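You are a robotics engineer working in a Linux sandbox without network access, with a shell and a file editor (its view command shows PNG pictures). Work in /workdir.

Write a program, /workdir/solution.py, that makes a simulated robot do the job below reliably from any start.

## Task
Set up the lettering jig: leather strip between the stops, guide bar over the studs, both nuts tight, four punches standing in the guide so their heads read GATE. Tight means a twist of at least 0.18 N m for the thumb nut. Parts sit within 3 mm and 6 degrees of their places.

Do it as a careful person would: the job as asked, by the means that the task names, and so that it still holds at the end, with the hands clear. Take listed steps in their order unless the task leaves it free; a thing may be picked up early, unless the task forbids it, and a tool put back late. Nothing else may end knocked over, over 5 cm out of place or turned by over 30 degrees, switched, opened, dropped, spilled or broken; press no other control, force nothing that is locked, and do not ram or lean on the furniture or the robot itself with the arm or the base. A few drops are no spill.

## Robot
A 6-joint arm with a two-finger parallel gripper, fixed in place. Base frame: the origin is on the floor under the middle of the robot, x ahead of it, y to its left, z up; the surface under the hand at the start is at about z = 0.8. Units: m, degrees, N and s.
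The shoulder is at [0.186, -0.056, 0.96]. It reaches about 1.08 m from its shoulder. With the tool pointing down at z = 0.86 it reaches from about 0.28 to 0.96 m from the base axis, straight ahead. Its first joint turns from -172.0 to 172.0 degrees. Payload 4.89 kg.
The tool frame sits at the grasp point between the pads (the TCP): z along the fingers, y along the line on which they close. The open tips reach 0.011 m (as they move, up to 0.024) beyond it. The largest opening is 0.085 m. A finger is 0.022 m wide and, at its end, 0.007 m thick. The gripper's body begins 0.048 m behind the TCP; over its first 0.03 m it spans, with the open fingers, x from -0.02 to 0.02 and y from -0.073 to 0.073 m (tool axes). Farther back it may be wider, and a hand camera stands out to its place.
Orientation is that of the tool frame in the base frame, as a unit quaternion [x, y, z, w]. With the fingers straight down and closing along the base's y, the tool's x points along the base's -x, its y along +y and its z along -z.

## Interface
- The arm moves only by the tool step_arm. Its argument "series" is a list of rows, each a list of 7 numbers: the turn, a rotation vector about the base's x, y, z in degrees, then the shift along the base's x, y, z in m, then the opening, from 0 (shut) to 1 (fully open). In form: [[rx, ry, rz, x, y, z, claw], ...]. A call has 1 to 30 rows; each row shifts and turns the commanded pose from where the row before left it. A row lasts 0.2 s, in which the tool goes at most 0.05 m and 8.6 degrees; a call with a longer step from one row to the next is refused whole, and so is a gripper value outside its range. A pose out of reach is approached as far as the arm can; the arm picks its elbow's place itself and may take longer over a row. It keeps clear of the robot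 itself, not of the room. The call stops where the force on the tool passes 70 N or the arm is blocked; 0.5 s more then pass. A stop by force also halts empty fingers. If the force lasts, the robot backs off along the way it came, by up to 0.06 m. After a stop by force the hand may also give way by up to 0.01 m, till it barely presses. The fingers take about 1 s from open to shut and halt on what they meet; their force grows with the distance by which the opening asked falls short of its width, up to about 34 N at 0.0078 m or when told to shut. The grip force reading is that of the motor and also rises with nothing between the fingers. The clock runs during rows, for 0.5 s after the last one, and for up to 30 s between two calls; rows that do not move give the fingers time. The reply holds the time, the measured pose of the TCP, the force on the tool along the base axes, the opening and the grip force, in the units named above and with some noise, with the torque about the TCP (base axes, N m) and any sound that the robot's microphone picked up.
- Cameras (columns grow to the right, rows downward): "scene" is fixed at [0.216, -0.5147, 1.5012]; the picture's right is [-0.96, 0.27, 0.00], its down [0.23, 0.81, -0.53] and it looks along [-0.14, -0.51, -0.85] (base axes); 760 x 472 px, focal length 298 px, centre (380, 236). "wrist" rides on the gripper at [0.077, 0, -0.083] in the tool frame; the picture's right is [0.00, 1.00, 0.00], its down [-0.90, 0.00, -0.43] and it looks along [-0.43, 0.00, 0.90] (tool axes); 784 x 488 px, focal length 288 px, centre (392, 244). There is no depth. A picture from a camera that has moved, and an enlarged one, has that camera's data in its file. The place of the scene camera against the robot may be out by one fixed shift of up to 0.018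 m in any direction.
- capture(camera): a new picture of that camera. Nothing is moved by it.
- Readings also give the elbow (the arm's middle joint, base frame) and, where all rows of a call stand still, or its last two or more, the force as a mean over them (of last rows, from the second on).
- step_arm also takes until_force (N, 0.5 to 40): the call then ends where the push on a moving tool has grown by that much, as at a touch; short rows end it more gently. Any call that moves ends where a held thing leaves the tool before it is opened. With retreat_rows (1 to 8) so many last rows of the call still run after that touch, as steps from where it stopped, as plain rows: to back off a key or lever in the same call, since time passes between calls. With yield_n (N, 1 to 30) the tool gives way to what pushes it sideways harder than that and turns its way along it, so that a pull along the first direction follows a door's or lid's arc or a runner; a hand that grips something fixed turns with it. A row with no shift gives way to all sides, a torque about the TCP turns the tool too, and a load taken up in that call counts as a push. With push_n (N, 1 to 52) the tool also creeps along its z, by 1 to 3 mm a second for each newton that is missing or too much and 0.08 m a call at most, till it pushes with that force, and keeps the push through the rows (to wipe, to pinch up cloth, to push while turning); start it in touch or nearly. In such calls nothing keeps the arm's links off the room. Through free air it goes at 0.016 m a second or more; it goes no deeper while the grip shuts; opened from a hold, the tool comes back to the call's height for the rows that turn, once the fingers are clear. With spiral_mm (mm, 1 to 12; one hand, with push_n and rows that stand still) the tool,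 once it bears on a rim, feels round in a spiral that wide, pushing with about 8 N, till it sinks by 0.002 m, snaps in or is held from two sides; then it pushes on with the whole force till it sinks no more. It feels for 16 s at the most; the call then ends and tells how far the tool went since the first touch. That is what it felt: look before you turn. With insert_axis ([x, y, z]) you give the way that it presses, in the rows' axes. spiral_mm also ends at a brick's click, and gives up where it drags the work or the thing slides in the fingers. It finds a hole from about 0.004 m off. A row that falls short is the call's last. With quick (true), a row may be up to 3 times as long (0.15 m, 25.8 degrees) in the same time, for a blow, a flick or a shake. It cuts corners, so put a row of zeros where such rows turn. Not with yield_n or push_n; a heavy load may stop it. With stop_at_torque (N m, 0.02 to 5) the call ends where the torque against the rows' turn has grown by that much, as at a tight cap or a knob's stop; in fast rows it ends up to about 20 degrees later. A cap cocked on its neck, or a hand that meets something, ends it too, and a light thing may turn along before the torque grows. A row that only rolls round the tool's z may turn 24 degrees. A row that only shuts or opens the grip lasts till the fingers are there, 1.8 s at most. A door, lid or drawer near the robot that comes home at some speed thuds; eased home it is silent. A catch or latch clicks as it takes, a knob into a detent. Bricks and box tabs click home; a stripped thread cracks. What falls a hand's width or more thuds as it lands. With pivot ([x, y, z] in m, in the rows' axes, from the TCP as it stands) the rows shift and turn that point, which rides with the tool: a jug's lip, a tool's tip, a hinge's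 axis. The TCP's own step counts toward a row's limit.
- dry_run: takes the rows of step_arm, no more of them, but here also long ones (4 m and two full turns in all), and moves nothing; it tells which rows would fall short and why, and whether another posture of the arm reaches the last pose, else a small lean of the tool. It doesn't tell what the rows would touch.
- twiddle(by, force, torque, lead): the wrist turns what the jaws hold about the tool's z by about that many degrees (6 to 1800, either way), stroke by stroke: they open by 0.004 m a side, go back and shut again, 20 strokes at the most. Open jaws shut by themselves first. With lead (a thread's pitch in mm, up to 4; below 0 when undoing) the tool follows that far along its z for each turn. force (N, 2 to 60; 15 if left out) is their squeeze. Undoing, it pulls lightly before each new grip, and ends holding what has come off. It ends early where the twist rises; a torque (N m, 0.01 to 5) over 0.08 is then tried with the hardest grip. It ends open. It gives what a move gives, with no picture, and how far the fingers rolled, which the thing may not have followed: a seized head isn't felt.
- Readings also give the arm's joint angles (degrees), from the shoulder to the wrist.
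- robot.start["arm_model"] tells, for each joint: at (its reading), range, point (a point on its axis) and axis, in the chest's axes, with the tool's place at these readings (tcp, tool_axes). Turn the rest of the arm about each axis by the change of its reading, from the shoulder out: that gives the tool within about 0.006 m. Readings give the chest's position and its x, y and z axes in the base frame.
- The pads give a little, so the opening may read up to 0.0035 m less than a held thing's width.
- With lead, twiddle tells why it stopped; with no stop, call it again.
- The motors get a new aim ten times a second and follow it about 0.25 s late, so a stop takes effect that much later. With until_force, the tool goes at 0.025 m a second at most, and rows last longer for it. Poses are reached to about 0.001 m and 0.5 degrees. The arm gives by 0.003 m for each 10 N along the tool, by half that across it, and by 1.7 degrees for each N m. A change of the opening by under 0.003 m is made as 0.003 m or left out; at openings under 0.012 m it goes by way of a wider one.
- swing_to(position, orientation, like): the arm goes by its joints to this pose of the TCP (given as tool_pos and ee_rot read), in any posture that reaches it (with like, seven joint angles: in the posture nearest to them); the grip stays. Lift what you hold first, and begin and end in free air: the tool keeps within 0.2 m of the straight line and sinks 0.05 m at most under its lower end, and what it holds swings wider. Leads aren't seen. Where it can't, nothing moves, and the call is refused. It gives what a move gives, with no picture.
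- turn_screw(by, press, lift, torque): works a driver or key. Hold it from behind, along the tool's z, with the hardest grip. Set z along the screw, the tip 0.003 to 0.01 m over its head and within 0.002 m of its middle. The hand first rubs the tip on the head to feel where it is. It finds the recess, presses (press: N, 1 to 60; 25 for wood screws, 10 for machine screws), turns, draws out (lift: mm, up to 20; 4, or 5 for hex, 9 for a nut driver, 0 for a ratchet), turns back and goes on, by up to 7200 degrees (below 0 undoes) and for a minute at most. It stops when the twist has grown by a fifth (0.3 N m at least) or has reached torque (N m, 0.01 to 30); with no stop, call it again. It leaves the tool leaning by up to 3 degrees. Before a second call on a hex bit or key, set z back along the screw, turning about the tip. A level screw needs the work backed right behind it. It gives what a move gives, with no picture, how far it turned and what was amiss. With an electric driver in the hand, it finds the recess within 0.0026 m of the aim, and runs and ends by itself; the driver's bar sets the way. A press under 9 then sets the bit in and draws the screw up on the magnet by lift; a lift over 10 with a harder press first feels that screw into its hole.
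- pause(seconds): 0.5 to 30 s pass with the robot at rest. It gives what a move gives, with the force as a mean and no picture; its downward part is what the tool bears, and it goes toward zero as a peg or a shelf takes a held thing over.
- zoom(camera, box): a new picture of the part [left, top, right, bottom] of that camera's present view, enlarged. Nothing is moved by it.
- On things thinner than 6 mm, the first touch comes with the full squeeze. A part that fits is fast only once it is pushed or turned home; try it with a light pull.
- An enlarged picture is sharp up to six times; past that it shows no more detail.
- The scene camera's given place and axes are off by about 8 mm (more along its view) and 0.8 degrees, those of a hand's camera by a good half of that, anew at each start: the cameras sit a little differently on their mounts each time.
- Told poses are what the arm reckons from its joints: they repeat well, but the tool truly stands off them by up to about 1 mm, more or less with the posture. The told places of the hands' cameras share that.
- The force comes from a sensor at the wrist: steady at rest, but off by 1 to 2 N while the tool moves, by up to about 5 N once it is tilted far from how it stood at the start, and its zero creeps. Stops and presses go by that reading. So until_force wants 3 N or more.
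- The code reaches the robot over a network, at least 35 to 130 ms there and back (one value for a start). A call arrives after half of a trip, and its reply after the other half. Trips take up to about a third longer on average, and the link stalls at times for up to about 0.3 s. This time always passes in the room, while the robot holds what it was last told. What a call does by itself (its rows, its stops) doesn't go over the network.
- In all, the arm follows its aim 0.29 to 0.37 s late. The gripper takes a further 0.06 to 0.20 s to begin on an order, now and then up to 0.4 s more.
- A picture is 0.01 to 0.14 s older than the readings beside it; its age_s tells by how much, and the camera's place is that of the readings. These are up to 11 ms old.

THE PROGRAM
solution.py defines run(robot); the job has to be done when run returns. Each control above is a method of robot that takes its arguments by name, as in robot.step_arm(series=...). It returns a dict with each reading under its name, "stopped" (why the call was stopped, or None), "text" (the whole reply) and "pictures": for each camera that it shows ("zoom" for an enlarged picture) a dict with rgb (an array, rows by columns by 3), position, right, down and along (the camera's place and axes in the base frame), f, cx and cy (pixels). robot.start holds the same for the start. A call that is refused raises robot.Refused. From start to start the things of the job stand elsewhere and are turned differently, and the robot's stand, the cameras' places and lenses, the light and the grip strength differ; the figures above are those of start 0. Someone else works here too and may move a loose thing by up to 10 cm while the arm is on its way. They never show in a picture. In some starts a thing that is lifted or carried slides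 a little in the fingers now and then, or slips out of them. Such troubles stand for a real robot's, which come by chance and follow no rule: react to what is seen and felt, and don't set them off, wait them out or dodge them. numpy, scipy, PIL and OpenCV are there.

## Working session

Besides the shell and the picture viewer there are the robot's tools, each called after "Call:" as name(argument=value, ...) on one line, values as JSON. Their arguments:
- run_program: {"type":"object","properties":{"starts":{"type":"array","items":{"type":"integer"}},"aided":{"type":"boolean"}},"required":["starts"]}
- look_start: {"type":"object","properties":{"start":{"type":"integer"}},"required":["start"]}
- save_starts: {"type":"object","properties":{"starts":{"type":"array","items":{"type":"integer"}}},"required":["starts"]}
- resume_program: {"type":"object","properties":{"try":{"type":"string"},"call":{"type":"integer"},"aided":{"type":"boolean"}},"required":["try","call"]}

Start 0 reads:
clock: 0.0
tool_pos: [-0.1349, -0.764, 1.0764]
ee_rot: [0.0, 1.0, 0.0, -0.001]
force: [0.0, 0.0, 0.0]
moment: [0.0, 0.0, 0.0]
grip_width: 0.085
grasp_force: 0.1
joint angles: [-114.1, 42.5, 0.0, 40.8, 83.4, 90.1, -114.1]
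elbow: [-0.0511, -0.2649, 1.2731]
chest position: [-0.0, 0.0, 0.9601]
chest axes: [[1.0, -0.0001, 0.0], [0.0001, 1.0, 0.0], [0.0, 0.0, 1.0]]
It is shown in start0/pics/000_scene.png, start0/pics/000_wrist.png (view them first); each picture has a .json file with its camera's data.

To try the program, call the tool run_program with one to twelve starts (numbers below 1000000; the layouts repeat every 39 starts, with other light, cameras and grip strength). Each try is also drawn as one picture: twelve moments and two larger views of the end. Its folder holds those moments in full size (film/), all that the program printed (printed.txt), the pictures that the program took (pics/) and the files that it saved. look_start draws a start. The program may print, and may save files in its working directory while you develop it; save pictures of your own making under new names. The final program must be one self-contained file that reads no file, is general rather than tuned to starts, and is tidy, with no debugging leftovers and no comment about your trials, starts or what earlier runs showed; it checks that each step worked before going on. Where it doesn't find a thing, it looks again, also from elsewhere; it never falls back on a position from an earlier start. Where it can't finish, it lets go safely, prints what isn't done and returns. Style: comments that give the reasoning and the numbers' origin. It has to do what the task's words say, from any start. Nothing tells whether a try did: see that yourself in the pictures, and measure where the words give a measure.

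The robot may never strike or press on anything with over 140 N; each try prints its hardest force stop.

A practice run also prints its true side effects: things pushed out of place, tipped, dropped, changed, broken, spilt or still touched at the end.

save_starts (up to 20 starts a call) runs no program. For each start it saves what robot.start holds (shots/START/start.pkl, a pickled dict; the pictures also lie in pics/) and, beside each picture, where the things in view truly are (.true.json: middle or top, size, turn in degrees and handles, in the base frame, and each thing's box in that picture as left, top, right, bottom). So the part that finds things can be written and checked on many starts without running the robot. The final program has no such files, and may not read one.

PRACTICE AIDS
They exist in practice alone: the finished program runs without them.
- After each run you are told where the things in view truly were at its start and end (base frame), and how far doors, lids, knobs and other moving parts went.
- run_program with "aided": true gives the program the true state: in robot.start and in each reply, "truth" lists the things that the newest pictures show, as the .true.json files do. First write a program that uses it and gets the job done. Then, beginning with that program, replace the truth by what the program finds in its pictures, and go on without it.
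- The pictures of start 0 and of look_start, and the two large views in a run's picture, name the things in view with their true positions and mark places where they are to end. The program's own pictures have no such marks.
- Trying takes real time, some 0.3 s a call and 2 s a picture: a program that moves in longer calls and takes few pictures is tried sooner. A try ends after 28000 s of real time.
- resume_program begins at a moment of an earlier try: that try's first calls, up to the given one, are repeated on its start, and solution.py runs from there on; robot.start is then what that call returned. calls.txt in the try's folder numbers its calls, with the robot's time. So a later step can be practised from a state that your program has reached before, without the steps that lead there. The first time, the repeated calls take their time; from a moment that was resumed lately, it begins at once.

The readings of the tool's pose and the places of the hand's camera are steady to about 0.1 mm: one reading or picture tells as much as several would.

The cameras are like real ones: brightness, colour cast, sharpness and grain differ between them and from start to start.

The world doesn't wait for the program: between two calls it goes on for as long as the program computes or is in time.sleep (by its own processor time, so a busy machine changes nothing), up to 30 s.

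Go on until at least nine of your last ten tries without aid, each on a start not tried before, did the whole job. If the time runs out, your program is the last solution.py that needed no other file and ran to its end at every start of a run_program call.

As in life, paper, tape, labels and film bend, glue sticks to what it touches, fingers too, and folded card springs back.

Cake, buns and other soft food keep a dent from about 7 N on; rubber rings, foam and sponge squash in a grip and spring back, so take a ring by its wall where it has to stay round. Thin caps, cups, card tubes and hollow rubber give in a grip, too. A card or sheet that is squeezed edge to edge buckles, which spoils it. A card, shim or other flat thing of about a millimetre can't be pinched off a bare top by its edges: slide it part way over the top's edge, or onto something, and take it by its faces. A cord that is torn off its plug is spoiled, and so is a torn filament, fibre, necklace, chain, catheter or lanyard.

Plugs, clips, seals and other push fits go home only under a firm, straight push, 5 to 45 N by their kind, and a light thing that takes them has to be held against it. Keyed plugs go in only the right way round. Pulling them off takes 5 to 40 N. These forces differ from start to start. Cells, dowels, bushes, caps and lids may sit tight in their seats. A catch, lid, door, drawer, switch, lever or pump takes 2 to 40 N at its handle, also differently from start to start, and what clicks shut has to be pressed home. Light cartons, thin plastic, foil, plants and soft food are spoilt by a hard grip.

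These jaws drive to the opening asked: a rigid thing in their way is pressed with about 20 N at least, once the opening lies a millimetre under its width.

```bash
cd /workdir; ls -laR . | head -50; cat start0/pics/*.json; nproc; free -g; python3 --version; pip list 2>/dev/null
```

```text
.:
total 16
drwxr-xr-x  4 agent agent 4096 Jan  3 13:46 .
drwxr-xr-x 22 root  root  4096 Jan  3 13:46 ..
drwxr-xr-x  2 agent agent 4096 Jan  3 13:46 pics
drwxr-xr-x  3 agent agent 4096 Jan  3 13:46 start0

./pics:
total 8
drwxr-xr-x 2 agent agent 4096 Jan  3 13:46 .
drwxr-xr-x 4 agent agent 4096 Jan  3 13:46 ..

./start0:
total 12
drwxr-xr-x 3 agent agent 4096 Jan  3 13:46 .
drwxr-xr-x 4 agent agent 4096 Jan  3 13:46 ..
drwxr-xr-x 2 agent agent 4096 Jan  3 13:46 pics

./start0/pics:
total 1016
drwxr-xr-x 2 agent agent   4096 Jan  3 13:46 .
drwxr-xr-x 3 agent agent   4096 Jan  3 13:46 ..
-rw-r--r-- 1 agent agent    198 Jan  1  1970 000_scene.json
-rw-r--r-- 1 agent agent 475938 Jan  1  1970 000_scene.png
-rw-r--r-- 1 agent agent    199 Jan  1  1970 000_wrist.json
-rw-r--r-- 1 agent agent 541576 Jan  1  1970 000_wrist.png
{"position": [0.216, -0.5147, 1.5012], "right": [-0.9637, 0.2668, 0.0], "down": [0.2256, 0.8148, -0.5341], "along": [-0.1425, -0.5147, -0.8454], "f": 297.7, "cx": 380.0, "cy": 236.0, "age_s": 0.035}{"position": [-0.2113, -0.7642, 1.1589], "right": [-0.0008, 1.0, -0.0011], "down": [0.9036, 0.0012, 0.4283], "along": [0.4283, -0.0007, -0.9036], "f": 288.3, "cx": 392.0, "cy": 244.0, "age_s": 0.026}2
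               total        used        free      shared  buff/cache   available
Mem:               3           0           3           0           0           3
Swap:              0           0           0
Python 3.13.15
```

View /workdir/start0/pics/000_scene.png

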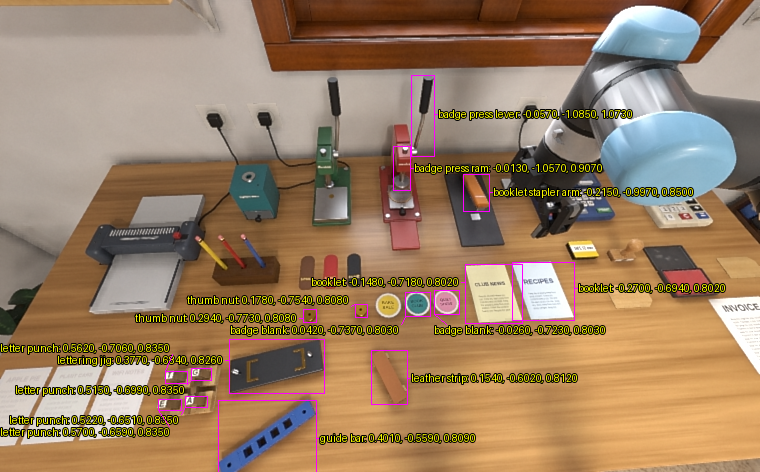

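View /workdir/start0/pics/000_wrist.png

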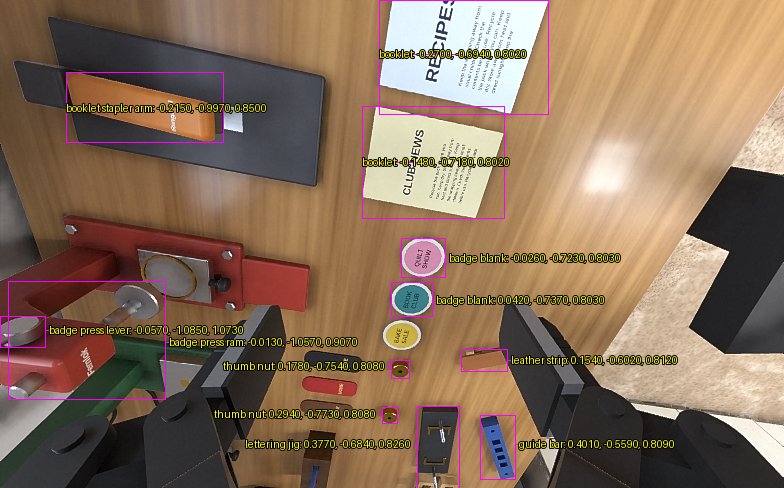

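Call:
save_starts(starts=[0,1,2,3,4,5,6,7,8,9,10,11,12,13,14,15,16,17,18,19])

```text
shots/0: start.pkl, pics/000_scene.true.json, pics/000_wrist.true.json
shots/1: start.pkl, pics/000_scene.true.json, pics/000_wrist.true.json
shots/2: start.pkl, pics/000_scene.true.json, pics/000_wrist.true.json
shots/3: start.pkl, pics/000_scene.true.json, pics/000_wrist.true.json
shots/4: start.pkl, pics/000_scene.true.json, pics/000_wrist.true.json
shots/5: start.pkl, pics/000_scene.true.json, pics/000_wrist.true.json
shots/6: start.pkl, pics/000_scene.true.json, pics/000_wrist.true.json
shots/7: start.pkl, pics/000_scene.true.json, pics/000_wrist.true.json
shots/8: start.pkl, pics/000_scene.true.json, pics/000_wrist.true.json
shots/9: start.pkl, pics/000_scene.true.json, pics/000_wrist.true.json
shots/10: start.pkl, pics/000_scene.true.json, pics/000_wrist.true.json
shots/11: start.pkl, pics/000_scene.true.json, pics/000_wrist.true.json
shots/12: start.pkl, pics/000_scene.true.json, pics/000_wrist.true.json
shots/13: start.pkl, pics/000_scene.true.json, pics/000_wrist.true.json
shots/14: start.pkl, pics/000_scene.true.json, pics/000_wrist.true.json
shots/15: start.pkl, pics/000_scene.true.json, pics/000_wrist.true.json
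shots/16: start.pkl, pics/000_scene.true.json, pics/000_wrist.true.json
shots/17: start.pkl, pics/000_scene.true.json, pics/000_wrist.true.json
shots/18: start.pkl, pics/000_scene.true.json, pics/000_wrist.true.json
shots/19: start.pkl, pics/000_scene.true.json, pics/000_wrist.true.json
```

Call:
look_start(start=1)

```text
clock: 0.0
tool_pos: [0.1687, -0.5348, 1.1467]
ee_rot: [0.0, 1.0, -0.001, 0.0]
force: [0.0, 0.0, 0.0]
moment: [0.0, 0.0, 0.0]
grip_width: 0.0853
grasp_force: 0.1
joint angles: [-92.8, 4.9, 0.0, 84.3, 89.3, 90.0, -92.8]
elbow: [0.0651, -0.0369, 1.383]
chest position: [-0.0001, -0.0, 0.9599]
chest axes: [[1.0, 0.0005, 0.0], [-0.0005, 1.0, 0.0], [0.0, 0.0, 1.0]]
pictures: runs/002_start1/pics/000_scene.png, runs/002_start1/pics/000_wrist.png
```

Call:
save_starts(starts=[20,21,22,23,24,25,26,27,28,29,30,31,32,33,34,35,36,37,38])

```text
shots/20: start.pkl, pics/000_scene.true.json, pics/000_wrist.true.json
shots/21: start.pkl, pics/000_scene.true.json, pics/000_wrist.true.json
shots/22: start.pkl, pics/000_scene.true.json, pics/000_wrist.true.json
shots/23: start.pkl, pics/000_scene.true.json, pics/000_wrist.true.json
shots/24: start.pkl, pics/000_scene.true.json, pics/000_wrist.true.json
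shots/25: start.pkl, pics/000_scene.true.json, pics/000_wrist.true.json
shots/26: start.pkl, pics/000_scene.true.json, pics/000_wrist.true.json
shots/27: start.pkl, pics/000_scene.true.json, pics/000_wrist.true.json
shots/28: start.pkl, pics/000_scene.true.json, pics/000_wrist.true.json
shots/29: start.pkl, pics/000_scene.true.json, pics/000_wrist.true.json
shots/30: start.pkl, pics/000_scene.true.json, pics/000_wrist.true.json
shots/31: start.pkl, pics/000_scene.true.json, pics/000_wrist.true.json
shots/32: start.pkl, pics/000_scene.true.json, pics/000_wrist.true.json
shots/33: start.pkl, pics/000_scene.true.json, pics/000_wrist.true.json
shots/34: start.pkl, pics/000_scene.true.json, pics/000_wrist.true.json
shots/35: start.pkl, pics/000_scene.true.json, pics/000_wrist.true.json
shots/36: start.pkl, pics/000_scene.true.json, pics/000_wrist.true.json
shots/37: start.pkl, pics/000_scene.true.json, pics/000_wrist.true.json
shots/38: start.pkl, pics/000_scene.true.json, pics/000_wrist.true.json
```

```bash
cd /workdir; ls -R shots/0; cat shots/0/pics/000_scene.true.json; echo; python3 -c "
import pickle
d=pickle.load(open('shots/0/start.pkl','rb'))
for k,v in d.items():
    if k=='pictures':
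        for c,p in v.items(): print(c,{a:(b.shape if a=='rgb' else b) for a,b in p.items()})
    else: print(k,v)
"
```

```text
shots/0:
pics
start.pkl

shots/0/pics:
000_scene.json
000_scene.png
000_scene.true.json
000_wrist.json
000_wrist.png
000_wrist.true.json
{"time_s": 0.0, "things": [{"name": "lettering jig", "centre": [0.377, -0.684, 0.826], "size": [0.19, 0.064, 0.053], "yaw": -2.0, "tilt": 0, "foot_top_z": [0.8, 0.853], "box": [229, 339, 324, 393]}, {"name": "leather strip", "centre": [0.154, -0.602, 0.812], "size": [0.105, 0.031, 0.004], "yaw": -76.0, "tilt": 0, "foot_top_z": [0.81, 0.814], "box": [371, 350, 407, 404]}, {"name": "guide bar", "centre": [0.401, -0.559, 0.809], "size": [0.18, 0.03, 0.018], "yaw": -161.0, "tilt": 0, "foot_top_z": [0.8, 0.818], "box": [218, 400, 316, 472]}, {"name": "letter punch", "centre": [0.515, -0.699, 0.835], "size": [0.014, 0.014, 0.06], "yaw": 171.0, "tilt": 0, "foot_top_z": [0.805, 0.865], "box": [191, 368, 211, 380]}, {"name": "letter punch", "centre": [0.522, -0.651, 0.835], "size": [0.014, 0.014, 0.06], "yaw": 171.0, "tilt": 0, "foot_top_z": [0.805, 0.865], "box": [185, 396, 207, 407]}, {"name": "letter punch", "centre": [0.562, -0.706, 0.835], "size": [0.014, 0.014, 0.06], "yaw": 171.0, "tilt": 0, "foot_top_z": [0.805, 0.865], "box": [165, 371, 187, 383]}, {"name": "letter punch", "centre": [0.57, -0.659, 0.835], "size": [0.014, 0.014, 0.06], "yaw": 171.0, "tilt": 0, "foot_top_z": [0.805, 0.865], "box": [158, 399, 181, 410]}, {"name": "thumb nut", "centre": [0.294, -0.773, 0.808], "size": [0.028, 0.028, 0.016], "yaw": -58.0, "tilt": 0, "foot_top_z": [0.8, 0.816], "box": [303, 309, 316, 322]}, {"name": "thumb nut", "centre": [0.178, -0.754, 0.808], "size": [0.028, 0.028, 0.016], "yaw": -29.0, "tilt": 0, "foot_top_z": [0.8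, 0.816], "box": [355, 304, 367, 317]}, {"name": "booklet", "centre": [-0.148, -0.718, 0.802], "size": [0.105, 0.148, 0.004], "yaw": 168.0, "tilt": 0, "foot_top_z": [0.8, 0.804], "box": [465, 264, 522, 323]}, {"name": "badge blank", "centre": [-0.026, -0.723, 0.803], "size": [0.052, 0.052, 0.006], "yaw": 168.0, "tilt": 0, "foot_top_z": [0.8, 0.806], "box": [434, 290, 459, 314]}, {"name": "booklet", "centre": [-0.27, -0.694, 0.802], "size": [0.105, 0.148, 0.004], "yaw": 168.0, "tilt": 0, "foot_top_z": [0.8, 0.804], "box": [512, 262, 574, 320]}, {"name": "badge blank", "centre": [0.042, -0.737, 0.803], "size": [0.052, 0.052, 0.006], "yaw": 168.0, "tilt": 0, "foot_top_z": [0.8, 0.806], "box": [405, 292, 430, 316]}, {"name": "badge press lever", "centre": [-0.057, -1.085, 1.073], "handles": [[-0.06, -1.088, 1.11]], "moves": "turns", "axis": [-0.98, 0.2, 0.0], "pivot": [-0.018, -1.082, 0.965], "now": -0.0, "shut_open": [0.0, 75.0], "box": [411, 75, 434, 156]}, {"name": "booklet stapler arm", "centre": [-0.215, -0.997, 0.85], "moves": "turns", "axis": [-0.98, 0.2, 0.0], "pivot": [-0.233, -1.089, 0.83], "now": -0.0, "shut_open": [0.0, 13.0], "box": [463, 174, 489, 211]}, {"name": "badge press ram", "centre": [-0.013, -1.057, 0.907], "moves": "slides", "axis": [0.0, 0.0, -1.0], "now": -0.0, "shut_open": [0.0, 0.041], "box": [393, 146, 410, 190]}]}
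stopped None
text clock: 0.0
tool_pos: [-0.1349, -0.764, 1.0764]
ee_rot: [0.0, 1.0, 0.0, -0.001]
force: [0.0, 0.0, 0.0]
moment: [0.0, 0.0, 0.0]
grip_width: 0.085
grasp_force: 0.1
joint angles: [-114.1, 42.5, 0.0, 40.8, 83.4, 90.1, -114.1]
elbow: [-0.0511, -0.2649, 1.2731]
chest position: [-0.0, 0.0, 0.9601]
chest axes: [[1.0, -0.0001, 0.0], [0.0001, 1.0, 0.0], [0.0, 0.0, 1.0]]
clock 0.0
tool_pos [-0.1349, -0.764, 1.0764]
ee_rot [0.0, 1.0, 0.0, -0.001]
force [0.0, 0.0, 0.0]
moment [0.0, 0.0, 0.0]
grip_width 0.085
grasp_force 0.1
joint angles [-114.1, 42.5, 0.0, 40.8, 83.4, 90.1, -114.1]
elbow [-0.0511, -0.2649, 1.2731]
chest position [-0.0, 0.0, 0.9601]
chest axes [[1.0, -0.0001, 0.0], [0.0001, 1.0, 0.0], [0.0, 0.0, 1.0]]
scene {'position': array([ 0.216 , -0.5147,  1.5012]), 'right': array([-0.9637,  0.2668,  0.    ]), 'down': array([ 0.2256,  0.8148, -0.5341]), 'along': array([-0.1425, -0.5147, -0.8454]), 'f': 297.7, 'cx': 380.0, 'cy': 236.0, 'age_s': 0.035, 'rgb': (472, 760, 3)}
wrist {'position': array([-0.2113, -0.7642,  1.1589]), 'right': array([-8.0e-04,  1.0e+00, -1.1e-03]), 'down': array([0.9036, 0.0012, 0.4283]), 'along': array([ 4.283e-01, -7.000e-04, -9.036e-01]), 'f': 288.3, 'cx': 392.0, 'cy': 244.0, 'age_s': 0.026, 'rgb': (488, 784, 3)}
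arm_model {'at': [-114.08, 42.53, 0.0, 40.84, 83.42, 90.06, -114.13], 'range': [[-170.0, 170.0], [-95.0, 112.0], [0.0, 0.0], [2.0, 164.0], [-66.0, 273.0], [-170.0, 170.0], [-175.0, 175.0]], 'point': [[0.06, 0.0, 0.0], [0.186, -0.0563, 0.0], [0.186, -0.0563, 0.0], [-0.0508, -0.2652, 0.3132], [-0.2097, -0.6207, 0.3585], [-0.0937, -0.6725, 0.3585], [-0.1346, -0.7638, 0.2585]], 'axis': [[0.0, 0.0, 1.0], [0.913, -0.408, 0.0], [0.0, 0.0, 0.0], [0.913, -0.408, 0.0], [-0.913, 0.408, 0.0], [0.408, 0.913, -0.0008], [-0.0012, -0.0004, -1.0]], 'slides': [False, False, False, False, False, False, False], 'tcp': [-0.1348, -0.7639, 0.1165], 'tool_axes': [[-1.0, -0.0009, 0.0012], [-0.0009, 1.0, -0.0004], [-0.0012, -0.0004, -1.0]]}
```

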